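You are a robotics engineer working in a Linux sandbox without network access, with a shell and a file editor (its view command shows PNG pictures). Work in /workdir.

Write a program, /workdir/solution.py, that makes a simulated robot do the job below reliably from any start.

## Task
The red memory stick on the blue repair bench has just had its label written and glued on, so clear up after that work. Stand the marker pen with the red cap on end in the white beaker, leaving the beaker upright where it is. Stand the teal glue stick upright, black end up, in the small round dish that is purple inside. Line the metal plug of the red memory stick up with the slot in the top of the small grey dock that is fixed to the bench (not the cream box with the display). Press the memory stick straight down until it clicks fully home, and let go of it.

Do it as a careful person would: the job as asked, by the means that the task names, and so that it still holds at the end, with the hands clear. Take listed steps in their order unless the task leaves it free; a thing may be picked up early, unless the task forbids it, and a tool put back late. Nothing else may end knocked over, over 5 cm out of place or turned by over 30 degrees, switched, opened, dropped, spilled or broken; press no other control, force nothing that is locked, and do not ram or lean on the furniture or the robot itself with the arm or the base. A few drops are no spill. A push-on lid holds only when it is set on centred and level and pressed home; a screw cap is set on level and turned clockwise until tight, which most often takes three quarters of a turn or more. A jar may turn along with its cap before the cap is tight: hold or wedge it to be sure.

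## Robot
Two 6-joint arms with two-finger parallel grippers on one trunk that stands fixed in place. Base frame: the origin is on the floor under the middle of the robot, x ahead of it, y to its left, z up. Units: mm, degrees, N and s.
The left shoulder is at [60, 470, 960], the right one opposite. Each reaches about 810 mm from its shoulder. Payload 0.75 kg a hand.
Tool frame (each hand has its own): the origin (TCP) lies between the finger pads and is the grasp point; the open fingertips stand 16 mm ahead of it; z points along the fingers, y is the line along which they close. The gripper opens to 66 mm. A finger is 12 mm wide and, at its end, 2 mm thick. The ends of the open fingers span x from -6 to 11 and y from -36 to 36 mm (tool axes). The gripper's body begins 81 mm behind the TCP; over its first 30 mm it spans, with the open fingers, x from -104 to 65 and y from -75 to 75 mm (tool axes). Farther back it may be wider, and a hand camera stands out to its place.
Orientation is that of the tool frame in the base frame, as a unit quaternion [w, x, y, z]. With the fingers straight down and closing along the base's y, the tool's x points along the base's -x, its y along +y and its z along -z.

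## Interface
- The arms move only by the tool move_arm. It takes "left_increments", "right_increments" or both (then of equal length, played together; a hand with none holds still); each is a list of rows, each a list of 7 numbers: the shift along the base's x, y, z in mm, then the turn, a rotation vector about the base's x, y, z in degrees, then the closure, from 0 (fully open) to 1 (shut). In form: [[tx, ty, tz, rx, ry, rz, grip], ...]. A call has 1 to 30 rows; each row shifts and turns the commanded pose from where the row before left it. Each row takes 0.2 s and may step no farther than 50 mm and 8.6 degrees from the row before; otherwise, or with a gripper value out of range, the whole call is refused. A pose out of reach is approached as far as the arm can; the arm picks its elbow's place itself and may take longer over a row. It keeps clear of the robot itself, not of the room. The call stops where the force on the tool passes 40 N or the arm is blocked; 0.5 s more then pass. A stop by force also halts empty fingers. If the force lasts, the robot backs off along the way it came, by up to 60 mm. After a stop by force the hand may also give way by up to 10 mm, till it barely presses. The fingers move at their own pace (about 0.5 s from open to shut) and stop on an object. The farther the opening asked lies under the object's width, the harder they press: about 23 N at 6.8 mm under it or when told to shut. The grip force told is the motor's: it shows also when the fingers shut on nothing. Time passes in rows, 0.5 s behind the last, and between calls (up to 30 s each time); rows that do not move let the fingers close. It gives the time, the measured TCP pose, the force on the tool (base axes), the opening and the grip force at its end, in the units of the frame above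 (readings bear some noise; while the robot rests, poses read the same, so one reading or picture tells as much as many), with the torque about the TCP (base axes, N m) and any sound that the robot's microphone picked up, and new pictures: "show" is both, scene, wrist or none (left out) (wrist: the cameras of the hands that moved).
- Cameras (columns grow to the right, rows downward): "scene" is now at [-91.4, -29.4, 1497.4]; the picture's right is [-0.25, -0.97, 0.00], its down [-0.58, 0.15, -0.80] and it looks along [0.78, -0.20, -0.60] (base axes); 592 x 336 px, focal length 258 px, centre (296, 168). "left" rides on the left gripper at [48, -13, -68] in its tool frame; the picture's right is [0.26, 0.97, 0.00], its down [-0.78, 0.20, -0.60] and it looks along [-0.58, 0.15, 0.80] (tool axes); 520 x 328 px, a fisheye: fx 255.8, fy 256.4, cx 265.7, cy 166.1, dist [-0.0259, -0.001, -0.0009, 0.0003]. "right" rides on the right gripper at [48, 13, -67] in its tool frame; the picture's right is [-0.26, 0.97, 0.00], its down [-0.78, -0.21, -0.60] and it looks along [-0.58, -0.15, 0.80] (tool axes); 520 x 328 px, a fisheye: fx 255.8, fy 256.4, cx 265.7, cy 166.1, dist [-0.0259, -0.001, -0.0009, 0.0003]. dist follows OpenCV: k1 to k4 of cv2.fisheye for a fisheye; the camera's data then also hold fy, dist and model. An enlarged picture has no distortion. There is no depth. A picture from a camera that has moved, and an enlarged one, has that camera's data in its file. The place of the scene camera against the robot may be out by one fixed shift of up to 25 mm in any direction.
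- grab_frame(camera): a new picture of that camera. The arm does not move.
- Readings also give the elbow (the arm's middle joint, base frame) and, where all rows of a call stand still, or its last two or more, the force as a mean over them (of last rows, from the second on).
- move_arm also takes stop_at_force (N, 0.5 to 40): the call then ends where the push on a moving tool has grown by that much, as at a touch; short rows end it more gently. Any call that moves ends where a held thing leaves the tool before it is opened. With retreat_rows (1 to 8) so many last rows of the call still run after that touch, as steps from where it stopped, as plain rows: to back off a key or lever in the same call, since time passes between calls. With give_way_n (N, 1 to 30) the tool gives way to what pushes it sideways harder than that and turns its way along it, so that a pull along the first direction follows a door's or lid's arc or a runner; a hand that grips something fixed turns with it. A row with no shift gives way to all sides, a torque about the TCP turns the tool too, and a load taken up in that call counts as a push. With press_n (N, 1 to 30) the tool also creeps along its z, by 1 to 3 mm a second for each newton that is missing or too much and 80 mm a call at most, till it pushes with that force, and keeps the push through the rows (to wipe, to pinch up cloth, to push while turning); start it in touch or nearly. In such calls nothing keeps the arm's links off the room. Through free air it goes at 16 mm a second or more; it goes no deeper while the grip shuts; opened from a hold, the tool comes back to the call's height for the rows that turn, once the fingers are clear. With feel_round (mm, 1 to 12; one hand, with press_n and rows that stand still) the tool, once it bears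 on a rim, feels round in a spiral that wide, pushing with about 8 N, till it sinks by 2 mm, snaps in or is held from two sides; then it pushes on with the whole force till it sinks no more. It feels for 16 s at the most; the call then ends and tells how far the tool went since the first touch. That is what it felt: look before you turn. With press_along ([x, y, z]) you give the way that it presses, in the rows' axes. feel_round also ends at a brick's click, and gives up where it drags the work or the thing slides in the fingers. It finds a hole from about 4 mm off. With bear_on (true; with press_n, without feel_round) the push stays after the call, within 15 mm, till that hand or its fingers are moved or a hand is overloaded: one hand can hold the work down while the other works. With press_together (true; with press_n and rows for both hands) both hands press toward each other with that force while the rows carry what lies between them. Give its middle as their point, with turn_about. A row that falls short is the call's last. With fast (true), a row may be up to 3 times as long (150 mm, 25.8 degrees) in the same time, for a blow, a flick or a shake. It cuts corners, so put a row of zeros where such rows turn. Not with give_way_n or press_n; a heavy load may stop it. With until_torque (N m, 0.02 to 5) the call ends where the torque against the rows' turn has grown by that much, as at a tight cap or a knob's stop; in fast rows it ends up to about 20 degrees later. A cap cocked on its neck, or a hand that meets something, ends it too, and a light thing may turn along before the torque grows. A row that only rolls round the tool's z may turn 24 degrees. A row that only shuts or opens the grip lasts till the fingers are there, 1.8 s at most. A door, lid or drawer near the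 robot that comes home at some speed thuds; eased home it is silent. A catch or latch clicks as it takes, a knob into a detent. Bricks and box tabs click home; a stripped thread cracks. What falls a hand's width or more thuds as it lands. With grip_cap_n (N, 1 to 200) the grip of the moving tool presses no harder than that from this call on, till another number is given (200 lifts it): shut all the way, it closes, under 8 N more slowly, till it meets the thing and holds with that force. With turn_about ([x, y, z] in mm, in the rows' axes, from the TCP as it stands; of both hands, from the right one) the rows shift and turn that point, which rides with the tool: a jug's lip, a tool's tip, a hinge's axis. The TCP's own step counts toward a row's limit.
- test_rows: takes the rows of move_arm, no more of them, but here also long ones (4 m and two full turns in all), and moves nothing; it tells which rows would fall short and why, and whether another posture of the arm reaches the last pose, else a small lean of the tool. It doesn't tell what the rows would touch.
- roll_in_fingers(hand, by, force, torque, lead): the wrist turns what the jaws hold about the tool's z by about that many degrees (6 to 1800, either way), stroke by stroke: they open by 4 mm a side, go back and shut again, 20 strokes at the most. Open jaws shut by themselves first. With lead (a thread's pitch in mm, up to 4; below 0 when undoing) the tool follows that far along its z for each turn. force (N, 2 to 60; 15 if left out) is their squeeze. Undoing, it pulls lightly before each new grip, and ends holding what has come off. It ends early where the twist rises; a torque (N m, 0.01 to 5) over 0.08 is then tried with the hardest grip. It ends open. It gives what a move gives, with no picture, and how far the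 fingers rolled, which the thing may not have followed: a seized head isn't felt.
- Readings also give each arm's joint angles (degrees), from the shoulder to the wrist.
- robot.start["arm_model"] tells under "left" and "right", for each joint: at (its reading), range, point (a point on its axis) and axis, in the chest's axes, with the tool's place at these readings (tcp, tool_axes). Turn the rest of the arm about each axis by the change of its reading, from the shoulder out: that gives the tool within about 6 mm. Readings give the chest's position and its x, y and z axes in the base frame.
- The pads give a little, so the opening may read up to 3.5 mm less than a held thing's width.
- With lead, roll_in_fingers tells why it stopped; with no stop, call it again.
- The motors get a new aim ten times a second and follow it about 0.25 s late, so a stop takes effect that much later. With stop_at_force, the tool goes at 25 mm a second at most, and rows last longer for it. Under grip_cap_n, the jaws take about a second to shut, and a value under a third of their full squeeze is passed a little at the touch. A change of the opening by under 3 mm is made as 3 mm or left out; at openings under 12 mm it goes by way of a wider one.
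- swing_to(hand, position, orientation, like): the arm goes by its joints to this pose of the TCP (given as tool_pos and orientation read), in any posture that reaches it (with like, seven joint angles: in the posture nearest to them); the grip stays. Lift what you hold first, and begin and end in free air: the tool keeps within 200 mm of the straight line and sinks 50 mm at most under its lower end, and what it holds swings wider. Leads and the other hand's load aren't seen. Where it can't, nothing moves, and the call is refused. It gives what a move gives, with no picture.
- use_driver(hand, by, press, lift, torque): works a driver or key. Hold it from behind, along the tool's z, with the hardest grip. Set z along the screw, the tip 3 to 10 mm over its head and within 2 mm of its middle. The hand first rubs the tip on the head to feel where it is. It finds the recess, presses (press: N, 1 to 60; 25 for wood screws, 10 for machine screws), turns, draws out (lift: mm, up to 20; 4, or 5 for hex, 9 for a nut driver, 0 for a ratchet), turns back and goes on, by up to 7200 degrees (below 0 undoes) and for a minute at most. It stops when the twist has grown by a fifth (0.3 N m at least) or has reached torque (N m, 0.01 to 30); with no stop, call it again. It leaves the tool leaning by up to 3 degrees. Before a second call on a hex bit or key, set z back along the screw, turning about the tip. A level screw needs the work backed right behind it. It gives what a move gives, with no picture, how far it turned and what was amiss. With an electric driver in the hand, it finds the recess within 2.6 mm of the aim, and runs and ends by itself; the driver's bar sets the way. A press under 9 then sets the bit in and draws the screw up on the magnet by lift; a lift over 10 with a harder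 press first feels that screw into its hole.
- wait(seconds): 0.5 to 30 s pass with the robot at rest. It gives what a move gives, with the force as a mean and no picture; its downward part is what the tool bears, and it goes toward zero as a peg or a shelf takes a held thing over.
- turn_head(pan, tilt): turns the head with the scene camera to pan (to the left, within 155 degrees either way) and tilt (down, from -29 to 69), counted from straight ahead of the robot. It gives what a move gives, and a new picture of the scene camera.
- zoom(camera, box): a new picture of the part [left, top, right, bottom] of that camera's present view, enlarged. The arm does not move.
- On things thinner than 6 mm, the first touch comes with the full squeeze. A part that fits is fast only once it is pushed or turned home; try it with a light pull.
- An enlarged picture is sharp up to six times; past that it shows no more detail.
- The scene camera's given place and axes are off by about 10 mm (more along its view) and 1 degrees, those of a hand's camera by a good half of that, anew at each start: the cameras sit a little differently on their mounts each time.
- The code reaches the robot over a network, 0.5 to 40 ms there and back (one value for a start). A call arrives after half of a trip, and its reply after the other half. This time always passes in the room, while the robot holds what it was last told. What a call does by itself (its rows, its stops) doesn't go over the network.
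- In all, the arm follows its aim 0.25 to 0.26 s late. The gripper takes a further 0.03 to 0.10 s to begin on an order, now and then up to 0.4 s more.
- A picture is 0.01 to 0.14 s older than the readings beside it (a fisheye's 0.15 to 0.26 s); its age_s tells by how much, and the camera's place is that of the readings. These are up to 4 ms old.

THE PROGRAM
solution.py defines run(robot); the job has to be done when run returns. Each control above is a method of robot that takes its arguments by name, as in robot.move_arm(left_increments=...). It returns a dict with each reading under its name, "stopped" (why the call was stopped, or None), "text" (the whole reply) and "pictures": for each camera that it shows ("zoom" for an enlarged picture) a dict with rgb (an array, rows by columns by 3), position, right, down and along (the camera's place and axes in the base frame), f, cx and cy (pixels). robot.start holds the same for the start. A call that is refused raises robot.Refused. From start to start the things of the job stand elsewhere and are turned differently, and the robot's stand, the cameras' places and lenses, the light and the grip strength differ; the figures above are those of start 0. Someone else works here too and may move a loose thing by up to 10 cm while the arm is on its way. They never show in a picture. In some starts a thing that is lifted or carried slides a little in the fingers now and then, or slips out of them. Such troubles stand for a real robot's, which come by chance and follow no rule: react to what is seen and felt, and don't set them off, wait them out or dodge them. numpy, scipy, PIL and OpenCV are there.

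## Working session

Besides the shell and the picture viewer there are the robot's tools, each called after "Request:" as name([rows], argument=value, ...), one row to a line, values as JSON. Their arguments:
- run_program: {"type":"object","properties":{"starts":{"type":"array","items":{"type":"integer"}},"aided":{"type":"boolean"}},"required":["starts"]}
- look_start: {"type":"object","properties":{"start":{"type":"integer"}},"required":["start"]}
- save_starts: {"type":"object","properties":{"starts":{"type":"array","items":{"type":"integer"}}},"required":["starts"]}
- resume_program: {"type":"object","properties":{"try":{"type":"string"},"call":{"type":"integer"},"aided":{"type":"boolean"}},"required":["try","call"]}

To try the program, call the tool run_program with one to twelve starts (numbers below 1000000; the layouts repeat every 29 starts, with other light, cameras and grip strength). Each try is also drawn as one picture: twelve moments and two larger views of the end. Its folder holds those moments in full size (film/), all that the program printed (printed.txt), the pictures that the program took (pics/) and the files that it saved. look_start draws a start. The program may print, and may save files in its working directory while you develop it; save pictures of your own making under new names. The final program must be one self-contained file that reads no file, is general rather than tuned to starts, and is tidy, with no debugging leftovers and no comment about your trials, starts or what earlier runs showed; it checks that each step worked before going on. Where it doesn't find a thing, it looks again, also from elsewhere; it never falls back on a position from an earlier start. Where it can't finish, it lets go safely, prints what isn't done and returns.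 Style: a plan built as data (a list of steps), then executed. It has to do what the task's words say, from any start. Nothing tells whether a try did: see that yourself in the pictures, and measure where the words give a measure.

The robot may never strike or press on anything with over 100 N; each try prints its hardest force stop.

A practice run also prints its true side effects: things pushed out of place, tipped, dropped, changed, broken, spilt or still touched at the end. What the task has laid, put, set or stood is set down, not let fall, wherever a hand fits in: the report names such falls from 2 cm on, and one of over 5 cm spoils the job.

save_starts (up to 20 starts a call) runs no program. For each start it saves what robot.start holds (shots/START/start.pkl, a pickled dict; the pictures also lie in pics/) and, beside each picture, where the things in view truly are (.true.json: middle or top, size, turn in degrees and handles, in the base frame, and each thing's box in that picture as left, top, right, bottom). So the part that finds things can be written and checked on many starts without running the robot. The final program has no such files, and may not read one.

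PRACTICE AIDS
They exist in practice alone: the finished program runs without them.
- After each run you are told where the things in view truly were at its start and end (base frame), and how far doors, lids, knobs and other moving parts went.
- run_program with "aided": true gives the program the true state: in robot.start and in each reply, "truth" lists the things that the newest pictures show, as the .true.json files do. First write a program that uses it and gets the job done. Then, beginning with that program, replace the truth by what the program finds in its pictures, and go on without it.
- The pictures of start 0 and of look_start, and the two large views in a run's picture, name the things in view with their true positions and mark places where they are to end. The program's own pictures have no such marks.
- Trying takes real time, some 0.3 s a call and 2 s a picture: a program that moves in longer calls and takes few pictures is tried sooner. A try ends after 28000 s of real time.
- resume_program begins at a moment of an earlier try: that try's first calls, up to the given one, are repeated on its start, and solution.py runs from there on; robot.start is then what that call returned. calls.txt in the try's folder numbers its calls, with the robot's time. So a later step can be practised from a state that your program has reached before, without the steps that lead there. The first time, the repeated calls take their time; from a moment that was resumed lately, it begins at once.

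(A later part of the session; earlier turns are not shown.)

View /tmp/mont0.png

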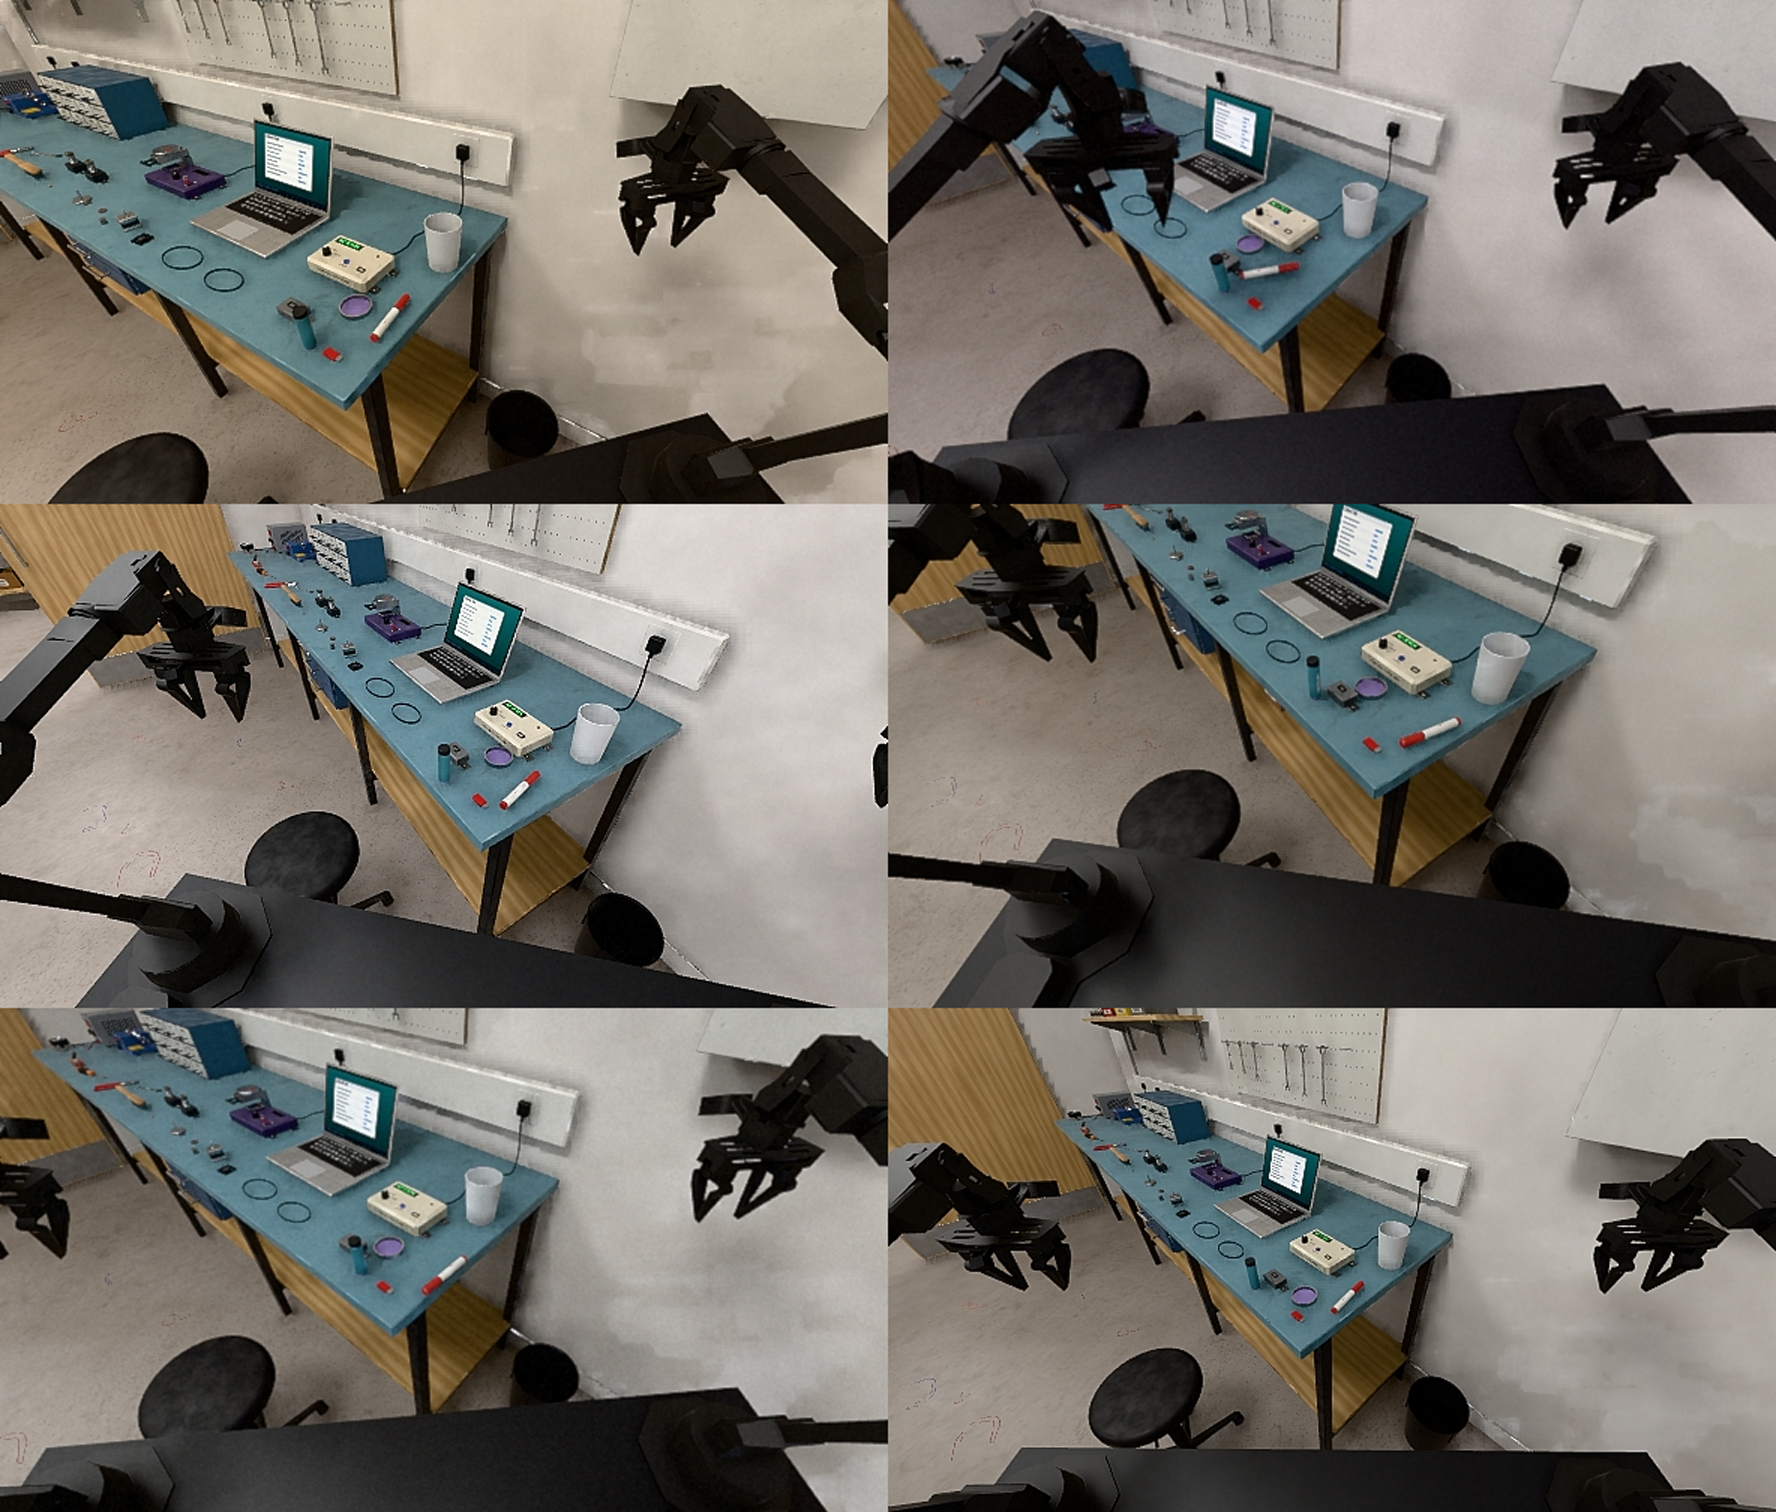

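View /tmp/mont18.png

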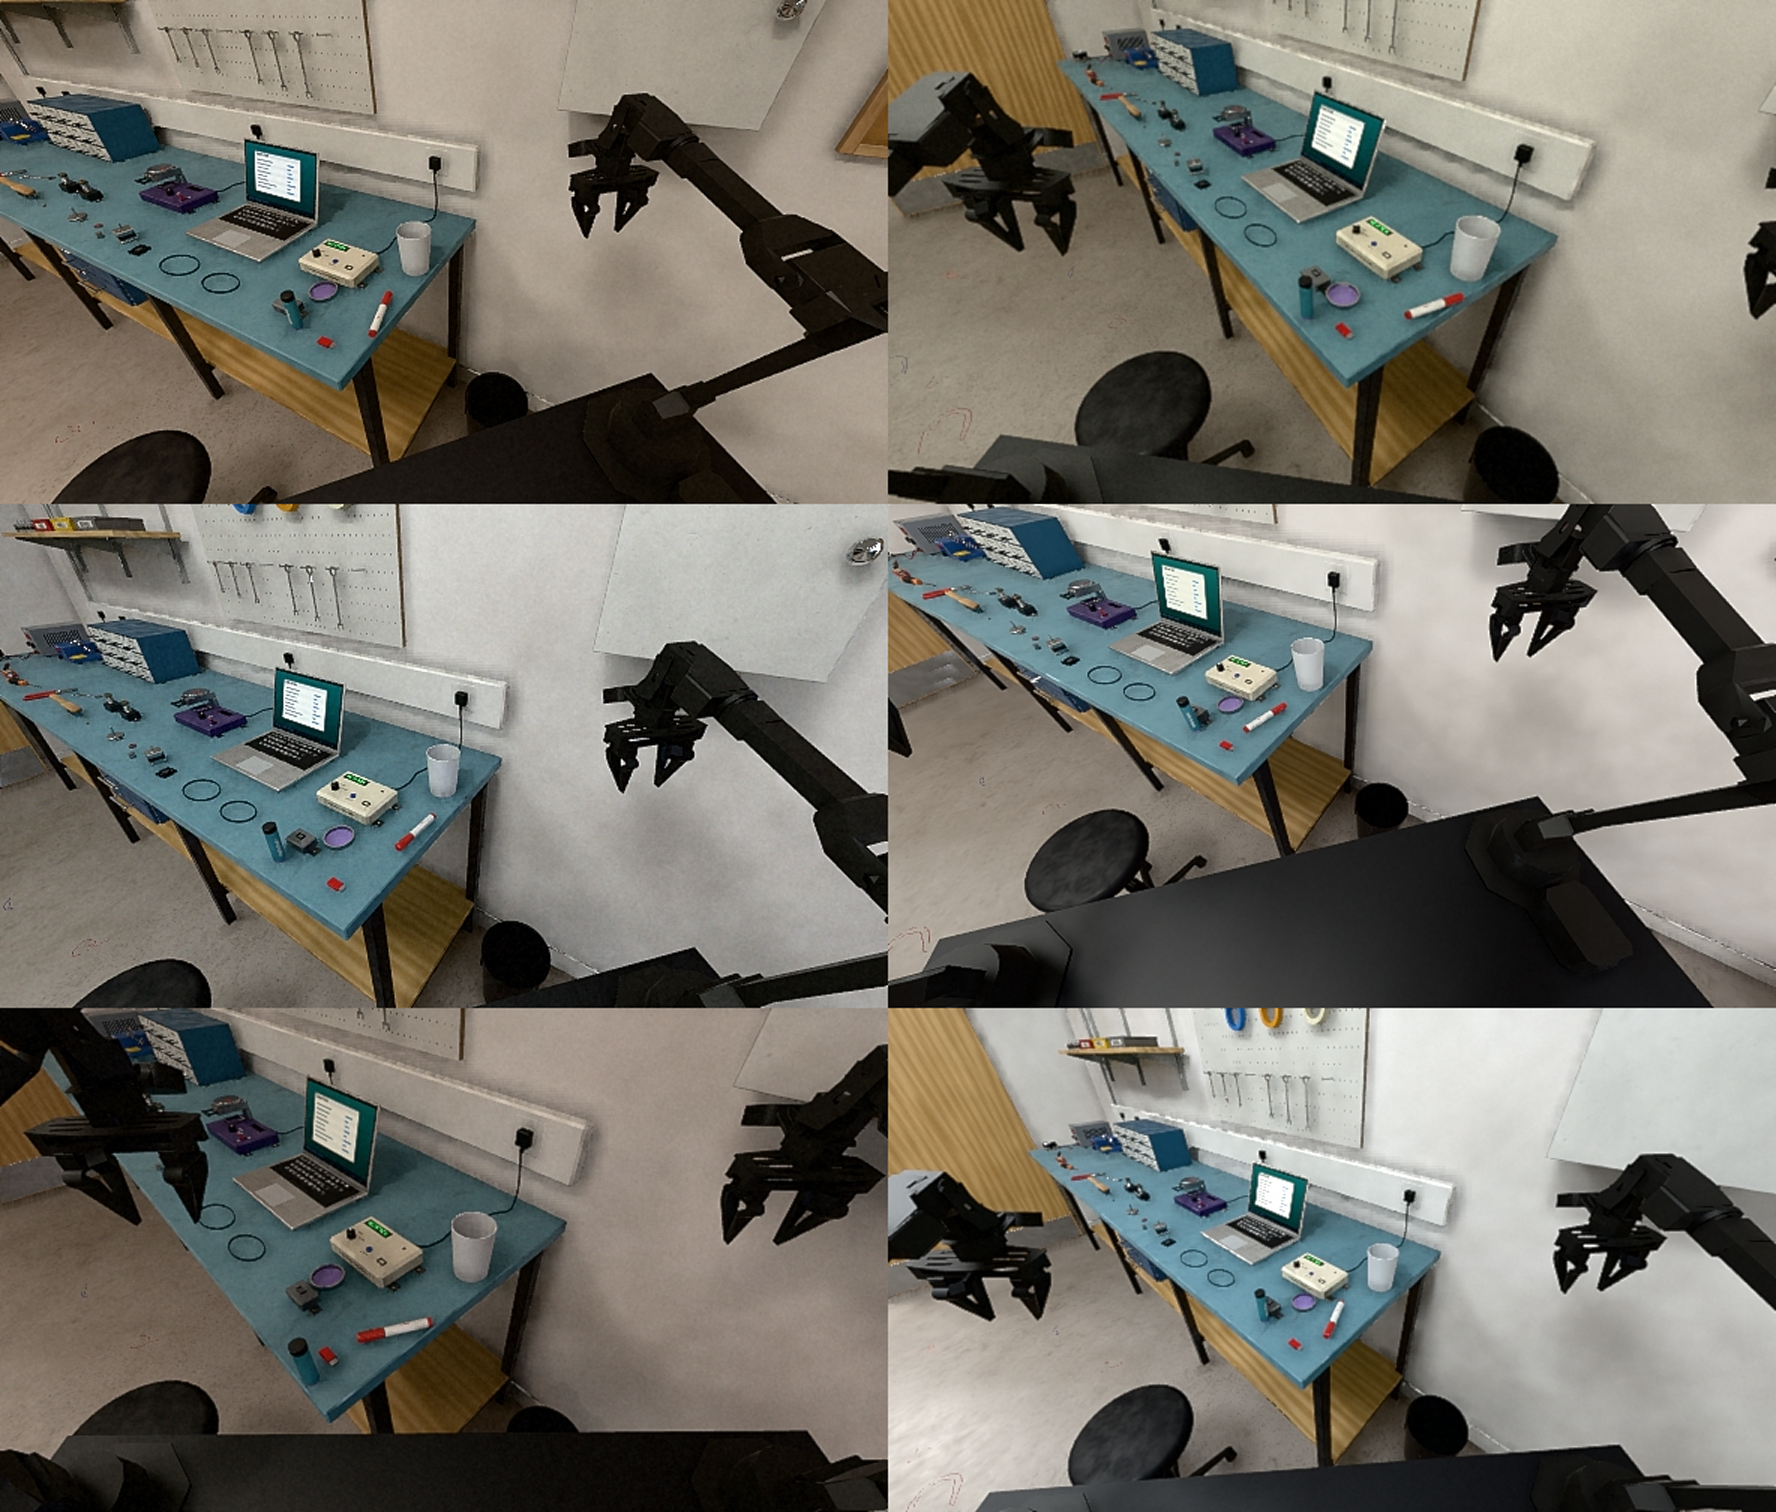

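```bash
cd /workdir; cat > solution.py <<'E'
import numpy as np, pickle
def proj(p,X):
    d=np.array(X)-p['position']
    return np.array([p['cx']+p['f']*d@p['right']/(d@p['along']),p['cy']+p['f']*d@p['down']/(d@p['along'])])
def run(robot):
    s=robot.start
    print(s.get('truth'))
    p=s['pictures']['scene']
    for X,w in (([530,20,920],70),([552,127,920],25),([418,50,905],25)):
        u=proj(p,X)
        r=robot.zoom(camera='scene',box=[int(u[0]-w),int(u[1]-w*.6),int(u[0]+w),int(u[1]+w*.6)])
        print({k:(v if k!='pictures' else {c:{a:(b if a!='rgb' else b.shape) for a,b in q.items()} for c,q in v.items()}) for k,v in r.items()})
    r=robot.move_arm(left_increments=[[5,-20,-2,0,0,0,0]]*20,show='both')
    print(r['text'])
    print(r.keys())
    print(r['truth'])
    r=robot.zoom(camera='left',box=[160,0,400,160])
    print({k:(v if k!='pictures' else {c:{a:(b if a!='rgb' else b.shape) for a,b in q.items()} for c,q in v.items()}) for k,v in r.items()})
    r=robot.zoom(camera='left',box=[0,0,520,328])
    print({k:(v if k!='pictures' else {c:{a:(b if a!='rgb' else b.shape) for a,b in q.items()} for c,q in v.items()}) for k,v in r.items()})
    r=robot.test_rows(left_increments=[[200,-200,-2,0,0,0,0]]*4)
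    print(r)
    r=robot.grab_frame(camera='left')
    print(r.keys())
E
```

```text
(no output)
```

Request:
run_program(starts=[0], aided=true)

```text
start 0: the program ran to its end; ended at 4 s after 8 calls; force stops 0; side effects: none; picture: runs/004_start0/film.png
truly, at the start (base frame, mm): marker pen middle [486.0, -71.0, 909.0], turned -39.0 degrees; rinsing beaker middle [645.0, -221.0, 960.0], turned 78.0 degrees; bed glue dauber middle [455.0, 93.0, 949.0], turned -10.0 degrees; glue dish middle [536.0, 0.0, 906.0], turned 169.0 degrees; memory stick dock middle [552.0, 127.0, 915.0], turned -135.0 degrees; first aid cabinet door middle [429.0, -642.0, 1530.0], turned to 0.0 degrees (shut 0.0, open 105.0)
truly, at the end (base frame, mm): marker pen middle [486.0, -71.0, 909.0], turned -39.0 degrees; rinsing beaker middle [645.0, -221.0, 960.0], turned 78.0 degrees; bed glue dauber middle [455.0, 93.0, 949.0], turned -10.0 degrees; glue dish middle [536.0, 0.0, 906.0], turned 169.0 degrees; memory stick dock middle [552.0, 127.0, 915.0], turned -135.0 degrees; memory stick middle [418.0, 50.0, 904.0], turned 135.0 degrees; writer copy button middle [653.0, 9.0, 944.0], slid to -0.0 (shut 0.0, open 3.0); writer file dial middle [697.0, 53.0, 950.0], turned to 0.0 degrees (shut 0.0, open 120.0); timing belt middle [707.0, 297.0, 903.0], turned -133.0 degrees; first aid cabinet door middle [429.0, -642.0, 1530.0], turned to 0.0 degrees (shut 0.0, open 105.0)
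truly, parts that move: first aid cabinet door turns from 0 (shut) to 105 (open) degrees: 0 at the start, 0 to 0 on the way, 0 at the end; writer copy button slides from 0 (shut) to 3 (open) mm: -0 at the start, -0 to -0 on the way, -0 at the end; writer file dial turns from 0 (shut) to 120 (open) degrees: 0 at the start, 0 to 0 on the way, 0 at the end
84.0]], 'moves': 'turns', 'axis': [0.0, 0.0, -1.0], 'pivot': [550.0, -509.0, 1530.0], 'now': 0.0, 'shut_open': [0.0, 105.0]}], 'pictures': {'zoom': {'position': array([ 344.1,   98.9, 1185. ]), 'right': array([-0.2542,  0.9671, -0.0027]), 'down': array([0.7719, 0.2046, 0.6019]), 'along': array([ 0.5827,  0.1509, -0.7985]), 'f': 121.3, 'cx': 259.8, 'cy': 259.8, 'age_s': 0.182, 'rgb': (520, 520, 3)}}}
{'stopped': None, 'text': 'left hand would fall short: row 1, 2, 3, 4 (row 1: joint 5 at its end (1 is at the shoulder); short by 282.0 mm and 0.0 degrees; no clear posture reaches the last pose from here)', 'left hand would fall short': 'row 1, 2, 3, 4 (row 1: joint 5 at its end (1 is at the shoulder); short by 282.0 mm and 0.0 degrees; no clear posture reaches the last pose from here)', 'truth': [{'name': 'marker pen', 'centre': [486.0, -71.0, 909.0], 'size': [135.0, 20.0, 18.0], 'yaw': -39.0, 'tilt': 0, 'foot_top_z': [900.0, 918.0]}, {'name': 'rinsing beaker', 'centre': [645.0, -221.0, 960.0], 'size': [88.0, 86.0, 120.0], 'yaw': 78.0, 'tilt': 0, 'foot_top_z': [900.0, 1020.0]}, {'name': 'bed glue dauber', 'centre': [455.0, 93.0, 949.0], 'size': [27.0, 26.0, 98.0], 'yaw': -10.0, 'tilt': 0, 'foot_top_z': [900.0, 998.0]}, {'name': 'glue dish', 'centre': [536.0, 0.0, 906.0], 'size': [70.0, 70.0, 12.0], 'yaw': 169.0, 'tilt': 0, 'foot_top_z': [900.0, 912.0]}, {'name': 'memory stick dock', 'centre': [552.0, 127.0, 915.0], 'size': [100.0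, 40.0, 30.0], 'yaw': -135.0, 'tilt': 0, 'foot_top_z': [900.0, 930.0]}, {'name': 'memory stick', 'centre': [418.0, 50.0, 904.0], 'size': [18.0, 9.0, 41.0], 'yaw': 135.0, 'tilt': 90, 'foot_top_z': [900.0, 909.0]}, {'name': 'writer copy button', 'centre': [653.0, 9.0, 944.0], 'handles': [[653.0, 9.0, 947.0]], 'moves': 'slides', 'axis': [0.0, 0.0, -1.0], 'now': -0.0, 'shut_open': [0.0, 3.0]}, {'name': 'writer file dial', 'centre': [697.0, 53.0, 950.0], 'handles': [[697.0, 53.0, 952.0]], 'moves': 'turns', 'axis': [0.0, 0.0, -1.0], 'pivot': [697.0, 53.0, 940.0], 'now': 0.0, 'shut_open': [0.0, 120.0]}, {'name': 'timing belt', 'centre': [707.0, 297.0, 903.0], 'size': [110.0, 69.0, 6.0], 'yaw': -133.0, 'tilt': 0, 'foot_top_z': [900.0, 906.0]}, {'name': 'first aid cabinet door', 'centre': [429.0, -642.0, 1530.0], 'handles': [[312.0, -713.0, 1484.0]], 'moves': 'turns', 'axis': [0.0, 0.0, -1.0], 'pivot': [550.0, -509.0, 1530.0], 'now': 0.0, 'shut_open': [0.0, 105.0]}], 'pictures': {}}
dict_keys(['stopped', 'text', 'taken', 'truth', 'pictures'])
```

```bash
cd /workdir; ls -R runs/004_start0; cat runs/004_start0/calls.txt; python3 - <<'E'
import re
t=open('runs/004_start0/printed.txt').read()
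t=re.sub(r"\[\{'name'.*?\}\]","TRUTH",t)
print(t[:5000])
E
```

```text
runs/004_start0:
calls.txt
film
film.png
pics
printed.txt
solution.py

runs/004_start0/film:
00_0s.png
01_0s.png
02_0s.png
03_4s.png
04_4s.png
05_4s.png
06_4s.png
07_4s.png
08_4s.png
09_4s.png
10_4s.png
11_4s.png

runs/004_start0/pics:
000_left.json
000_left.png
000_right.json
000_right.png
000_scene.json
000_scene.png
001_zoom.json
001_zoom.png
002_zoom.json
002_zoom.png
003_zoom.json
003_zoom.png
004_left.json
004_left.png
004_scene.json
004_scene.png
005_zoom.json
005_zoom.png
006_zoom.json
006_zoom.png
008_left.json
008_left.png
1 0.0 s zoom
2 0.1 s zoom
3 0.1 s zoom
4 4.3 s move_arm
5 4.3 s zoom
6 4.3 s zoom
7 4.4 s test_rows
8 4.4 s grab_frame
TRUTH
{'stopped': None, 'text': '4.00 times; it has an f, cx and cy of its own', '4.00 times; it has an f, cx and cy of its own': '', 'truth': TRUTH, 'pictures': {'zoom': {'position': array([ -91.4,  -29.4, 1497.4]), 'right': array([-0.2465, -0.9691,  0.    ]), 'down': array([-0.5785,  0.1471, -0.8023]), 'along': array([ 0.7776, -0.1978, -0.5969]), 'f': 1030.1, 'cx': 552.0, 'cy': 32.0, 'age_s': 0.083, 'rgb': (336, 592, 3)}}}
{'stopped': None, 'text': '11.20 times; it has an f, cx and cy of its own', '11.20 times; it has an f, cx and cy of its own': '', 'truth': TRUTH, 'pictures': {'zoom': {'position': array([ -91.4,  -29.4, 1497.4]), 'right': array([-0.2465, -0.9691,  0.    ]), 'down': array([-0.5785,  0.1471, -0.8023]), 'along': array([ 0.7776, -0.1978, -0.5969]), 'f': 2884.3, 'cx': 1404.8, 'cy': -235.2, 'age_s': 0.07, 'rgb': (336, 592, 3)}}}
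{'stopped': None, 'text': '11.20 times; it has an f, cx and cy of its own', '11.20 times; it has an f, cx and cy of its own': '', 'truth': TRUTH, 'pictures': {'zoom': {'position': array([ -91.4,  -29.4, 1497.4]), 'right': array([-0.2465, -0.9691,  0.    ]), 'down': array([-0.5785,  0.1471, -0.8023]), 'along': array([ 0.7776, -0.1978, -0.5969]), 'f': 2884.3, 'cx': 1102.4, 'cy': -582.4, 'age_s': 0.066, 'rgb': (336, 592, 3)}}}
t: 4.3
left_tool_pos: [393.3, 110.4, 1117.2]
left_orientation: [0.003, 0.001, 1.0, 0.0]
left_force: [-7.0, 8.3, -9.3]
left_torque: [-1.77, -1.54, -0.1]
left_opening: 65.9
left_gripper_force: 0.0
left_joint angles: [47.3, 40.6, 0.0, 15.3, -0.4, 123.8, 47.0]
left_elbow: [223.0, 293.0, 1148.9]
left hand out of reach, approached as far as the arm can: row 18 (row 18: joint 5 at its end (1 is at the shoulder); short by 3.0 mm and 0.0 degrees)
right_tool_pos: [300.6, -470.0, 1158.3]
right_orientation: [-0.004, 0.001, 1.0, 0.0]
right_force: [-0.4, -0.9, -1.1]
right_torque: [0.06, -0.31, 0.05]
right_opening: 65.9
right_gripper_force: 0.1
right_joint angles: [0.0, -19.2, 0.0, 90.7, 0.0, 109.0, 0.1]
right_elbow: [17.9, -470.2, 1263.0]
left joints allow a turn about the tool's z of: [220.0, -120.0]
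chest position: [-0.0, -0.2, 959.8]
chest axes: [[1.0, 0.0, 0.0], [0.0, 1.0, 0.0], [0.0, 0.0, 1.0]]
head pan, tilt: [-14.3, 36.6]
dict_keys(['stopped', 'text', 't', 'left_tool_pos', 'left_orientation', 'left_force', 'left_torque', 'left_opening', 'left_gripper_force', 'left_joint angles', 'left_elbow', 'left hand out of reach, approached as far as the arm can', 'right_tool_pos', 'right_orientation', 'right_force', 'right_torque', 'right_opening', 'right_gripper_force', 'right_joint angles', 'right_elbow', "left joints allow a turn about the tool's z of", 'chest position', 'chest axes', 'head pan, tilt', 'truth', 'pictures'])
TRUTH
{'stopped': None, 'text': '1.63 times; it has an f, cx and cy of its own', '1.63 times; it has an f, cx and cy of its own': '', 'truth': TRUTH, 'pictures': {'zoom': {'position': array([ 344.1,   99. , 1185. ]), 'right': array([-0.2542,  0.9671, -0.003 ]), 'down': array([0.7718, 0.2048, 0.602 ]), 'along': array([ 0.5829,  0.1506, -0.7984]), 'f': 415.7, 'cx': 221.6, 'cy': 448.7, 'age_s': 0.195, 'rgb': (520, 520, 3)}}}
{'stopped': None, 'text': '0.47 times; it has an f, cx and cy of its own', '0.47 times; it has an f, cx and cy of its own': '', 'truth': TRUTH, 'pictures': {'zoom': {'position': array([ 344.1,   98.9, 1185. ]), 'right': array([-0.2542,  0.9671, -0.0027]), 'down': array([0.7719, 0.2046, 0.6019]), 'along': array([ 0.5827,  0.1509, -0.7985]), 'f': 121.3, 'cx': 259.8, 'cy': 259.8, 'age_s': 0.182, 'rgb': (520, 520, 3)}}}
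{'stopped': None, 'text': 'left hand would fall short: row 1, 2, 3, 4 (row 1: joint 5 at its end (1 is at the shoulder); short by 282.0 mm and 0.0 degrees; no clear posture reaches the last pose from here)', 'left hand would fall short': 'row 1, 2, 3, 4 (row 1: joint 5 at its end (1 is at the shoulder); short by 282.0 mm and 0.0 degrees; no clear posture reaches the last pose from here)', 'truth': TRUTH, 'pictures': {}}
dict_keys(['stopped', 'text', 'taken', 'truth', 'pictures'])
```

```bash
cd /workdir; cat > /workdir/mont.py <<'E'
import sys, cv2, numpy as np
# usage: mont.py out cols scale files...
out,cols,sc=sys.argv[1],int(sys.argv[2]),float(sys.argv[3])
ims=[cv2.imread(f) for f in sys.argv[4:]]
h=max(i.shape[0] for i in ims); w=max(i.shape[1] for i in ims)
g=[]
for f,i in zip(sys.argv[4:],ims):
    c=np.zeros((h,w,3),np.uint8); c[:i.shape[0],:i.shape[1]]=i
    c=cv2.resize(c,None,fx=sc,fy=sc,interpolation=cv2.INTER_AREA if sc<1 else cv2.INTER_CUBIC)
    p=f.split('/')
    cv2.putText(c,(p[-3][-8:]+' ' if len(p)>2 else '')+p[-1][:-4],(3,12),0,0.4,(0,255,255),1); g.append(c)
while len(g)%cols: g.append(np.zeros_like(g[0]))
cv2.imwrite(out,np.vstack([np.hstack(g[i:i+cols]) for i in range(0,len(g),cols)]))
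E
cd runs/004_start0/pics; python3 /workdir/mont.py /tmp/a.png 2 1 001_zoom.png 002_zoom.png 003_zoom.png 004_left.png 005_zoom.png 004_scene.png
```

```text
(no output)
```

View /tmp/a.png

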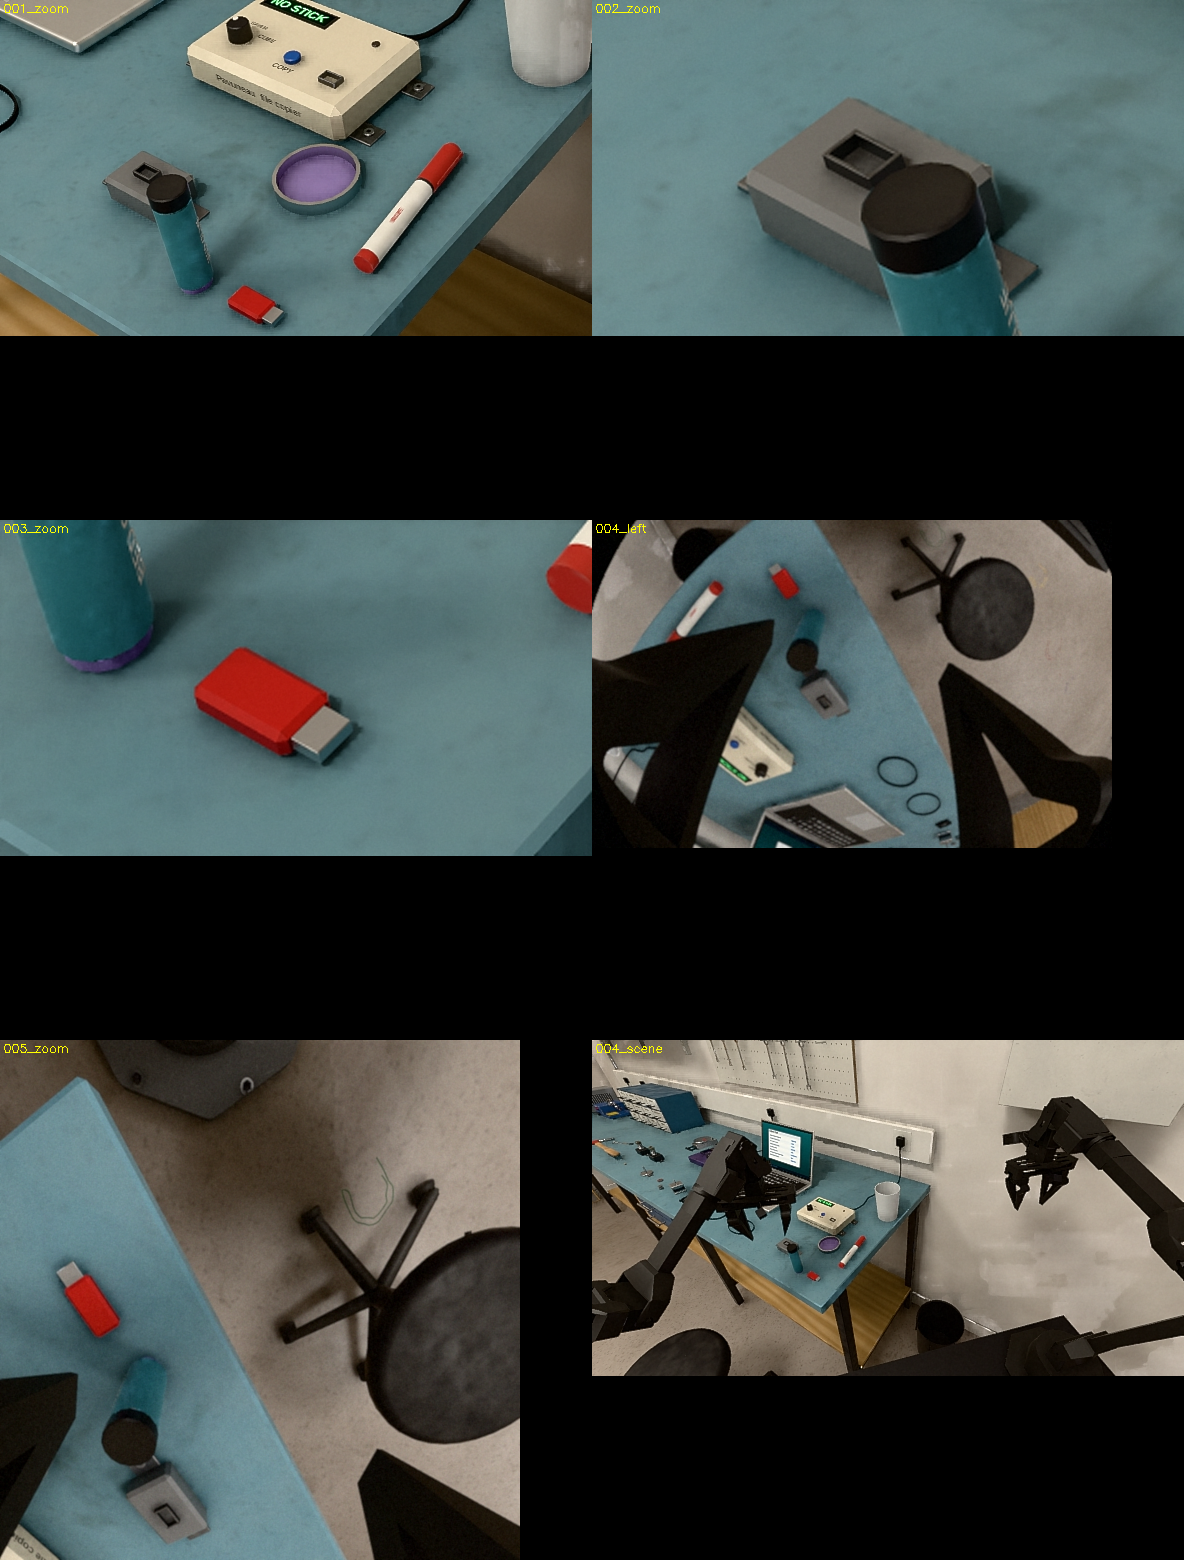

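```bash
mkdir -p /workdir/dev; cd /workdir; cat > dev/lib.py <<'E'
import numpy as np, pickle, cv2
from scipy.spatial.transform import Rotation as Rot
def unit(v): v=np.asarray(v,float); return v/np.linalg.norm(v)
def rot(v): return Rot.from_rotvec(np.radians(v)).as_matrix()
def rotvec(R): return np.degrees(Rot.from_matrix(R).as_rotvec())
def quat2R(q): return Rot.from_quat([q[1],q[2],q[3],q[0]]).as_matrix()
def R2quat(R):
    q=Rot.from_matrix(R).as_quat(); return [float(q[3]),float(q[0]),float(q[1]),float(q[2])]
DOWN=np.diag([-1.,1,-1])
def toolR(heading,tilt,spin=0,roll=0):
    """fingers lean towards heading by tilt; camera on lower side at spin 0"""
    return rot([0,0,heading])@rot([roll,0,0])@rot([0,-tilt,0])@DOWN@rot([0,0,spin])
def ik(hand,p,R):
    s=1 if hand=='left' else -1
    w=np.asarray(p)-200*R[:,2]-np.array([60,470*s,960.])
    az=np.arctan2(w[1],w[0]); r=np.hypot(w[0],w[1]); d=np.hypot(r,w[2])
    L1,L2=305.9,300.
    c=(d*d-L1*L1-L2*L2)/(2*L1*L2)
    if c>1: return None
    e=np.arccos(c)
    up=np.arctan2(r,w[2])-np.arctan2(L2*np.sin(e),L1+L2*np.cos(e))
    j2=np.degrees(up)-11.3; j3=np.degrees(e)+11.3
    F=rot([0,0,np.degrees(az)])@rot([0,j2+j3,0])
    M=F.T@R
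    a,b,g=Rot.from_matrix(M).as_euler('ZYZ',degrees=True)
    return np.array([-s*np.degrees(az),j2,j3,-s*a,b,-s*g]),d
def proj(p,X):
    d=np.atleast_2d(X)-p['position']
    c=np.stack([d@p['right'],d@p['down'],d@p['along']],1)
    if p.get('model')=='fisheye':
        r=np.hypot(c[:,0],c[:,1]); th=np.arctan2(r,c[:,2]); k=p['dist']
        td=th*(1+k[0]*th**2+k[1]*th**4+k[2]*th**6+k[3]*th**8)
        return np.stack([p['cx']+p['f']*td*c[:,0]/r,p['cy']+p['fy']*td*c[:,1]/r],1)
    return np.stack([p['cx']+p['f']*c[:,0]/c[:,2],p['cy']+p['f']*c[:,1]/c[:,2]],1)
class Arm:
    def __init__(s,robot,hand):
        s.r=robot;s.h=hand;s.grip=0.;s.take(robot.start);s.cp=s.p.copy();s.cR=s.R.copy()
    def take(s,r):
        s.last=r;s.p=np.array(r[s.h+'_tool_pos']);s.R=quat2R(r[s.h+'_orientation']);s.F=np.array(r[s.h+'_force']);s.q=np.array(r[s.h+'_joint angles']);s.open=r[s.h+'_opening']
    def go(s,p,R=None,grip=None,step=30,rest=0,**kw):
        R=s.cR if R is None else R
        if grip is not None: s.grip=grip
        dp=np.asarray(p)-s.cp;dr=rotvec(R@s.cR.T)
        n=int(max(1,np.ceil(np.linalg.norm(dp)/step),np.ceil(np.linalg.norm(dr)/8)))
        rows=[[*(dp/n),*(dr/n),s.grip]]*n+[[0,0,0,0,0,0,s.grip]]*rest
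        for i in range(0,len(rows),30):
            r=s.r.move_arm(**{s.h+'_increments':[list(map(float,x)) for x in rows[i:i+30]]},**kw)
        s.cp=np.array(p,float);s.cR=R;s.take(r);return r
    def rep(s):
        return f"dp {np.round(s.p-s.cp,1)} dr {np.round(rotvec(s.R@s.cR.T),1)} F {s.F} q {s.q} open {s.open} stop {s.last['stopped']}"
E
cat > dev/mk.sh <<'E'
#!/bin/bash
cat /workdir/dev/lib.py $1 > /workdir/solution.py
E
chmod +x dev/mk.sh
cat > dev/e1.py <<'E'
def run(robot):
    log=open('log.txt','w'); out=[]
    def P(*a): print(*a,file=log,flush=True)
    L=Arm(robot,'left')
    def snap(tag,cam='left',box=None):
        r=robot.zoom(camera=cam,box=box) if box else robot.grab_frame(camera=cam)
        p=list(r['pictures'].values())[0]
        out.append(dict(tag=tag,pic=p,p=L.p,R=L.R,q=L.q,open=L.open,truth=r.get('truth')))
        return p
    def zoomat(tag,cam,X,w,base):
        u=proj(base,X)[0]; h=w*(.567 if cam=='scene' else 1)
        return snap(tag,cam,[int(u[0]-w),int(u[1]-h),int(u[0]+w),int(u[1]+h)])
    T={t['name']:t for t in robot.start['truth']}
    dock=np.array(T['memory stick dock']['centre'])
    L.go([380,300,1150],toolR(-35,20)); P(L.rep(),ik('left',L.p,L.R))
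    L.go(dock+[-30,30,130],toolR(-45,35)); P(L.rep(),ik('left',L.p,L.R))
    L.go(L.cp,rest=2); P(L.rep())
    b=snap('a')
    for d in ([1,0,0],[1,0,0],[1,0,0],[1,0,0],[-1,0,0],[-1,0,0],[-1,0,0],[-1,0,0],[0,2,0],[0,2,0],[0,-2,0],[0,-2,0],[0,0,2],[0,0,2],[0,0,2],[0,0,-2],[0,0,-2],[0,0,-2]):
        p0=L.p; L.go(L.cp+d); P(d,np.round(L.p-p0,1),L.rep())
    L.go(dock+[0,0,70],toolR(-45,20)); P(L.rep(),ik('left',L.p,L.R))
    b=snap('b'); zoomat('bz','left',dock+[0,0,15],60,b)
    s=robot.start['pictures']['scene']
    zoomat('hand','scene',L.p-60*L.R[:,2],70,s)
    for g in (0.4,0.7,1.0):
        L.go(L.cp,grip=g,rest=2); P(L.rep()); snap('g%.1f'%g)
    snap('tips','left',[200,70,330,200])
    zoomat('hand','scene',L.p-30*L.R[:,2],40,s)
    L.go(dock+[0,0,170],toolR(-45,40),grip=0)
    L.go(dock+[-60,-60,190],toolR(-60,50,90),grip=0); P(L.rep(),ik('left',L.p,L.R))
    zoomat('hand','scene',L.p-90*L.R[:,2],90,s)
    snap('c')
    L.go(dock+[-100,-60,190],toolR(-60,70,0),grip=0); P(L.rep(),ik('left',L.p,L.R))
    zoomat('hand','scene',L.p-90*L.R[:,2],90,s)
    pickle.dump(out,open('out.pkl','wb'))
E
dev/mk.sh dev/e1.py
```

```text
(no output)
```

Request:
run_program(starts=[16], aided=true)

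```text
start 16: the program ran to its end; ended at 32 s after 40 calls; force stops 0; side effects: none; picture: runs/005_start16/film.png
truly, at the start (base frame, mm): marker pen middle [542.0, -122.0, 909.0], turned 95.0 degrees; rinsing beaker middle [661.0, -238.0, 960.0], turned 66.0 degrees; bed glue dauber middle [445.0, 98.0, 949.0], turned 94.0 degrees; glue dish middle [506.0, 18.0, 906.0], turned -171.0 degrees; memory stick dock middle [552.0, 127.0, 915.0], turned -135.0 degrees
truly, at the end (base frame, mm): marker pen middle [542.0, -122.0, 909.0], turned 95.0 degrees; rinsing beaker middle [661.0, -238.0, 960.0], turned 66.0 degrees; bed glue dauber middle [445.0, 98.0, 949.0], turned 94.0 degrees; glue dish middle [506.0, 18.0, 906.0], turned -171.0 degrees; memory stick dock middle [552.0, 127.0, 915.0], turned -135.0 degrees; memory stick middle [418.0, 50.0, 904.0], turned 135.0 degrees; writer copy button middle [653.0, 9.0, 944.0], slid to -0.0 (shut 0.0, open 3.0); writer file dial middle [697.0, 53.0, 950.0], turned to 0.0 degrees (shut 0.0, open 120.0); first aid cabinet door middle [429.0, -642.0, 1530.0], turned to 0.0 degrees (shut 0.0, open 105.0)
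truly, parts that move: writer file dial turns from 0 (shut) to 120 (open) degrees: 0 at the start, 0 to 0 on the way, 0 at the end; writer copy button slides from 0 (shut) to 3 (open) mm: -0 at the start, -0 to -0 on the way, -0 at the end; first aid cabinet door turns from 0 (shut) to 105 (open) degrees: 0 at the start, 0 to 0 on the way, 0 at the end
```

```bash
cd /workdir/runs/005_start16; cat log.txt; ls pics/*.png; python3 /workdir/mont.py /tmp/a.png 3 1 $(ls pics/*.png | grep -v 000_)
```

```text
dp [-2.5  3.3 -2.4] dr [0.1 0.3 0.2] F [-10.4   5.4  -9. ] q [ 26.  -11.2   0.   87.7   3.   84.1  -8.5] open 66.0 stop None (array([ 26.00450123, -11.2791532 ,  87.78914757,   3.05994433,
        84.01592351,  -8.52804751]), np.float64(475.87306626469257))
dp [-3.9  4.1 -5.6] dr [0.4 1.  0.4] F [-14.8   8.8  -4.6] q [ 31.2  17.    0.   77.7   9.7  52.5 -16.9] open 66.0 stop None (array([ 31.18005436,  16.867447  ,  77.80320219,   9.82848005,
        52.55789429, -17.00146388]), np.float64(506.7068254548028))
dp [-2.7  3.  -5.5] dr [0.4 0.9 0.4] F [-14.   9.  -3.] q [ 31.3  17.2   0.   77.4   9.7  52.5 -16.9] open 66.0 stop None
[1, 0, 0] [ 1.1 -0.9  0.1] dp [-2.6  2.1 -5.4] dr [0.3 0.7 0.3] F [-16.2   9.4  -4.4] q [ 31.3  17.4   0.   77.1   9.8  52.4 -17.1] open 66.0 stop None
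[1, 0, 0] [ 1.  -1.2  0.5] dp [-2.6  0.9 -4.9] dr [ 0.3  0.6 -0.1] F [-17.    9.7  -5.5] q [ 31.3  17.6   0.   76.8   9.9  52.4 -17.5] open 66.0 stop None
[1, 0, 0] [ 0.4 -0.2 -0.5] dp [-3.2  0.7 -5.4] dr [ 0.3  0.6 -0.1] F [-17.2  10.   -6.3] q [ 31.2  17.7   0.   76.7  10.   52.4 -17.6] open 66.0 stop None
[1, 0, 0] [ 0.8 -0.5  0.1] dp [-3.4  0.2 -5.3] dr [ 0.3  0.5 -0.1] F [-17.5   9.8  -6. ] q [ 31.2  17.9   0.   76.4  10.   52.4 -17.6] open 66.0 stop None
[-1, 0, 0] [ 0.4 -0.1  0.2] dp [-2.   0.1 -5.1] dr [ 0.3  0.4 -0.1] F [-13.6   7.   -4.2] q [ 31.2  18.    0.   76.3  10.   52.4 -17.6] open 66.0 stop None
[-1, 0, 0] [0.1 0.  0.1] dp [-0.9  0.1 -5. ] dr [ 0.3  0.4 -0.1] F [-5.4  3.1  0.4] q [ 31.2  18.    0.   76.3  10.   52.4 -17.6] open 66.0 stop None
[-1, 0, 0] [ 0.   0.  -0.1] dp [ 0.1  0.1 -5.1] dr [ 0.3  0.4 -0.1] F [ 0.4 -0.6  3.5] q [ 31.2  18.    0.   76.3  10.   52.4 -17.6] open 66.0 stop None
[-1, 0, 0] [-0.1  0.  -0.3] dp [ 1.   0.1 -5.4] dr [ 0.3  0.5 -0.1] F [ 8.  -4.2  4.9] q [ 31.2  18.    0.   76.3  10.   52.4 -17.6] open 66.0 stop None
[0, 2, 0] [-1.5  0.7 -3.7] dp [-0.5 -1.2 -9.1] dr [ 0.6  0.9 -0.2] F [ 8.6 -6.4  6.1] q [ 31.2  18.    0.   76.9  10.   52.4 -17.7] open 66.0 stop None
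[0, 2, 0] [ 0.7  1.3 -0.2] dp [ 0.2 -1.9 -9.3] dr [ 0.6  0.9 -0.2] F [ 9.7 -6.7  6.3] q [ 31.1  18.    0.   76.9  10.1  52.4 -18. ] open 66.0 stop None
[0, -2, 0] [ 0.   0.1 -0.2] dp [ 0.2  0.2 -9.5] dr [ 0.6  0.9 -0.2] F [ 5.8 -3.   3.9] q [ 31.   18.    0.   77.   10.2  52.3 -18. ] open 66.0 stop None
[0, -2, 0] [-0.9 -1.  -0.1] dp [-0.7  1.2 -9.6] dr [ 0.4  0.9 -0.1] F [-4.   3.6 -0.7] q [ 31.2  18.    0.   77.   10.1  52.3 -17.7] open 66.0 stop None
[0, 0, 2] [ 0.  -0.2  0.2] dp [ -0.7   1.  -11.4] dr [ 0.4  0.9 -0.1] F [-10.3   7.9  -7.1] q [ 31.2  18.    0.   77.   10.   52.3 -17.6] open 66.0 stop None
[0, 0, 2] [0.  0.  1.8] dp [ -0.7   1.  -11.6] dr [ 0.4  0.9 -0.1] F [-11.6   7.4  -7.8] q [ 31.2  18.    0.   76.6  10.   52.8 -17.5] open 66.0 stop None
[0, 0, 2] [ 0.3 -0.2  2. ] dp [ -0.4   0.8 -11.6] dr [0.5 0.9 0. ] F [-11.8   7.5  -7.8] q [ 31.2  18.    0.   76.2   9.9  53.1 -17.4] open 66.0 stop None
[0, 0, -2] [ 0.  -0.1  0.2] dp [-0.4  0.7 -9.4] dr [0.5 0.9 0. ] F [ 0.6 -0.9  1.5] q [ 31.2  18.    0.   76.2   9.9  53.1 -17.4] open 66.0 stop None
[0, 0, -2] [ 0.5 -0.4  0.3] dp [ 0.1  0.3 -7.1] dr [0.4 0.7 0. ] F [ 7.9 -3.6  6.4] q [ 31.2  18.    0.   76.2   9.9  52.9 -17.4] open 66.0 stop None
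[0, 0, -2] [ 0.6 -0.3  0.2] dp [ 0.7  0.  -4.9] dr [0.3 0.6 0. ] F [ 7.  -3.8  6.3] q [ 31.2  18.    0.   76.2   9.9  52.7 -17.4] open 66.0 stop None
dp [-2.1  2.3 -5. ] dr [-0.2  0.2 -0.2] F [-20.9  15.4  -6.3] q [ 33.4  37.6   0.   51.1   4.5  71.9 -12.5] open 66.0 stop None (array([ 33.37907184,  37.44023402,  51.367817  ,   4.52114088,
        71.72302126, -12.46181474]), np.float64(569.240605754035))
dp [-1.1  0.8 -4.9] dr [-0.   0.6  0.3] F [-21.5  15.5  -6.6] q [ 33.5  38.4   0.   49.7   4.3  72.9 -11.8] open 40.1 stop None
dp [-0.9  0.5 -7.6] dr [-0.   0.6  0.3] F [10.1 -5.9  6.6] q [ 33.6  38.5   0.   50.1   4.3  72.3 -11.8] open 20.1 stop None
dp [-1.   0.6 -7.9] dr [ 0.1  0.5 -0.2] F [ 7.6 -5.1  4.8] q [ 33.6  38.5   0.   50.2   4.3  72.3 -12.2] open 0.0 stop None
dp [  4.5  -0.4 -29.4] dr [ 1.9  2.7 -0. ] F [ 0.   0.6 -8.7] q [  36.9   19.9    0.    72.    24.6   46.5 -122.7] open 66.0 stop None (array([  36.8926451 ,   19.8478917 ,   72.0365278 ,   24.67371834,
         46.52364609, -122.79677126]), np.float64(522.7752902373335))
dp [  4.9  -3.  -20.8] dr [ 1.5  0.9 -0.3] F [15.5 -9.7 -1.1] q [ 38.8   8.8   0.   98.6  74.2  20.7 -81.5] open 66.0 stop None (array([ 38.73248619,   8.67336715,  98.61257068,  74.08811118,
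        20.82428361, -81.37093927]), np.float64(438.38396849563577))
pics/000_left.png
pics/000_right.png
pics/000_scene.png
pics/005_left.png
pics/027_left.png
pics/028_zoom.png
pics/029_zoom.png
pics/032_left.png
pics/034_left.png
pics/036_left.png
pics/037_zoom.png
pics/038_zoom.png
pics/042_zoom.png
pics/043_left.png
pics/045_zoom.png
```

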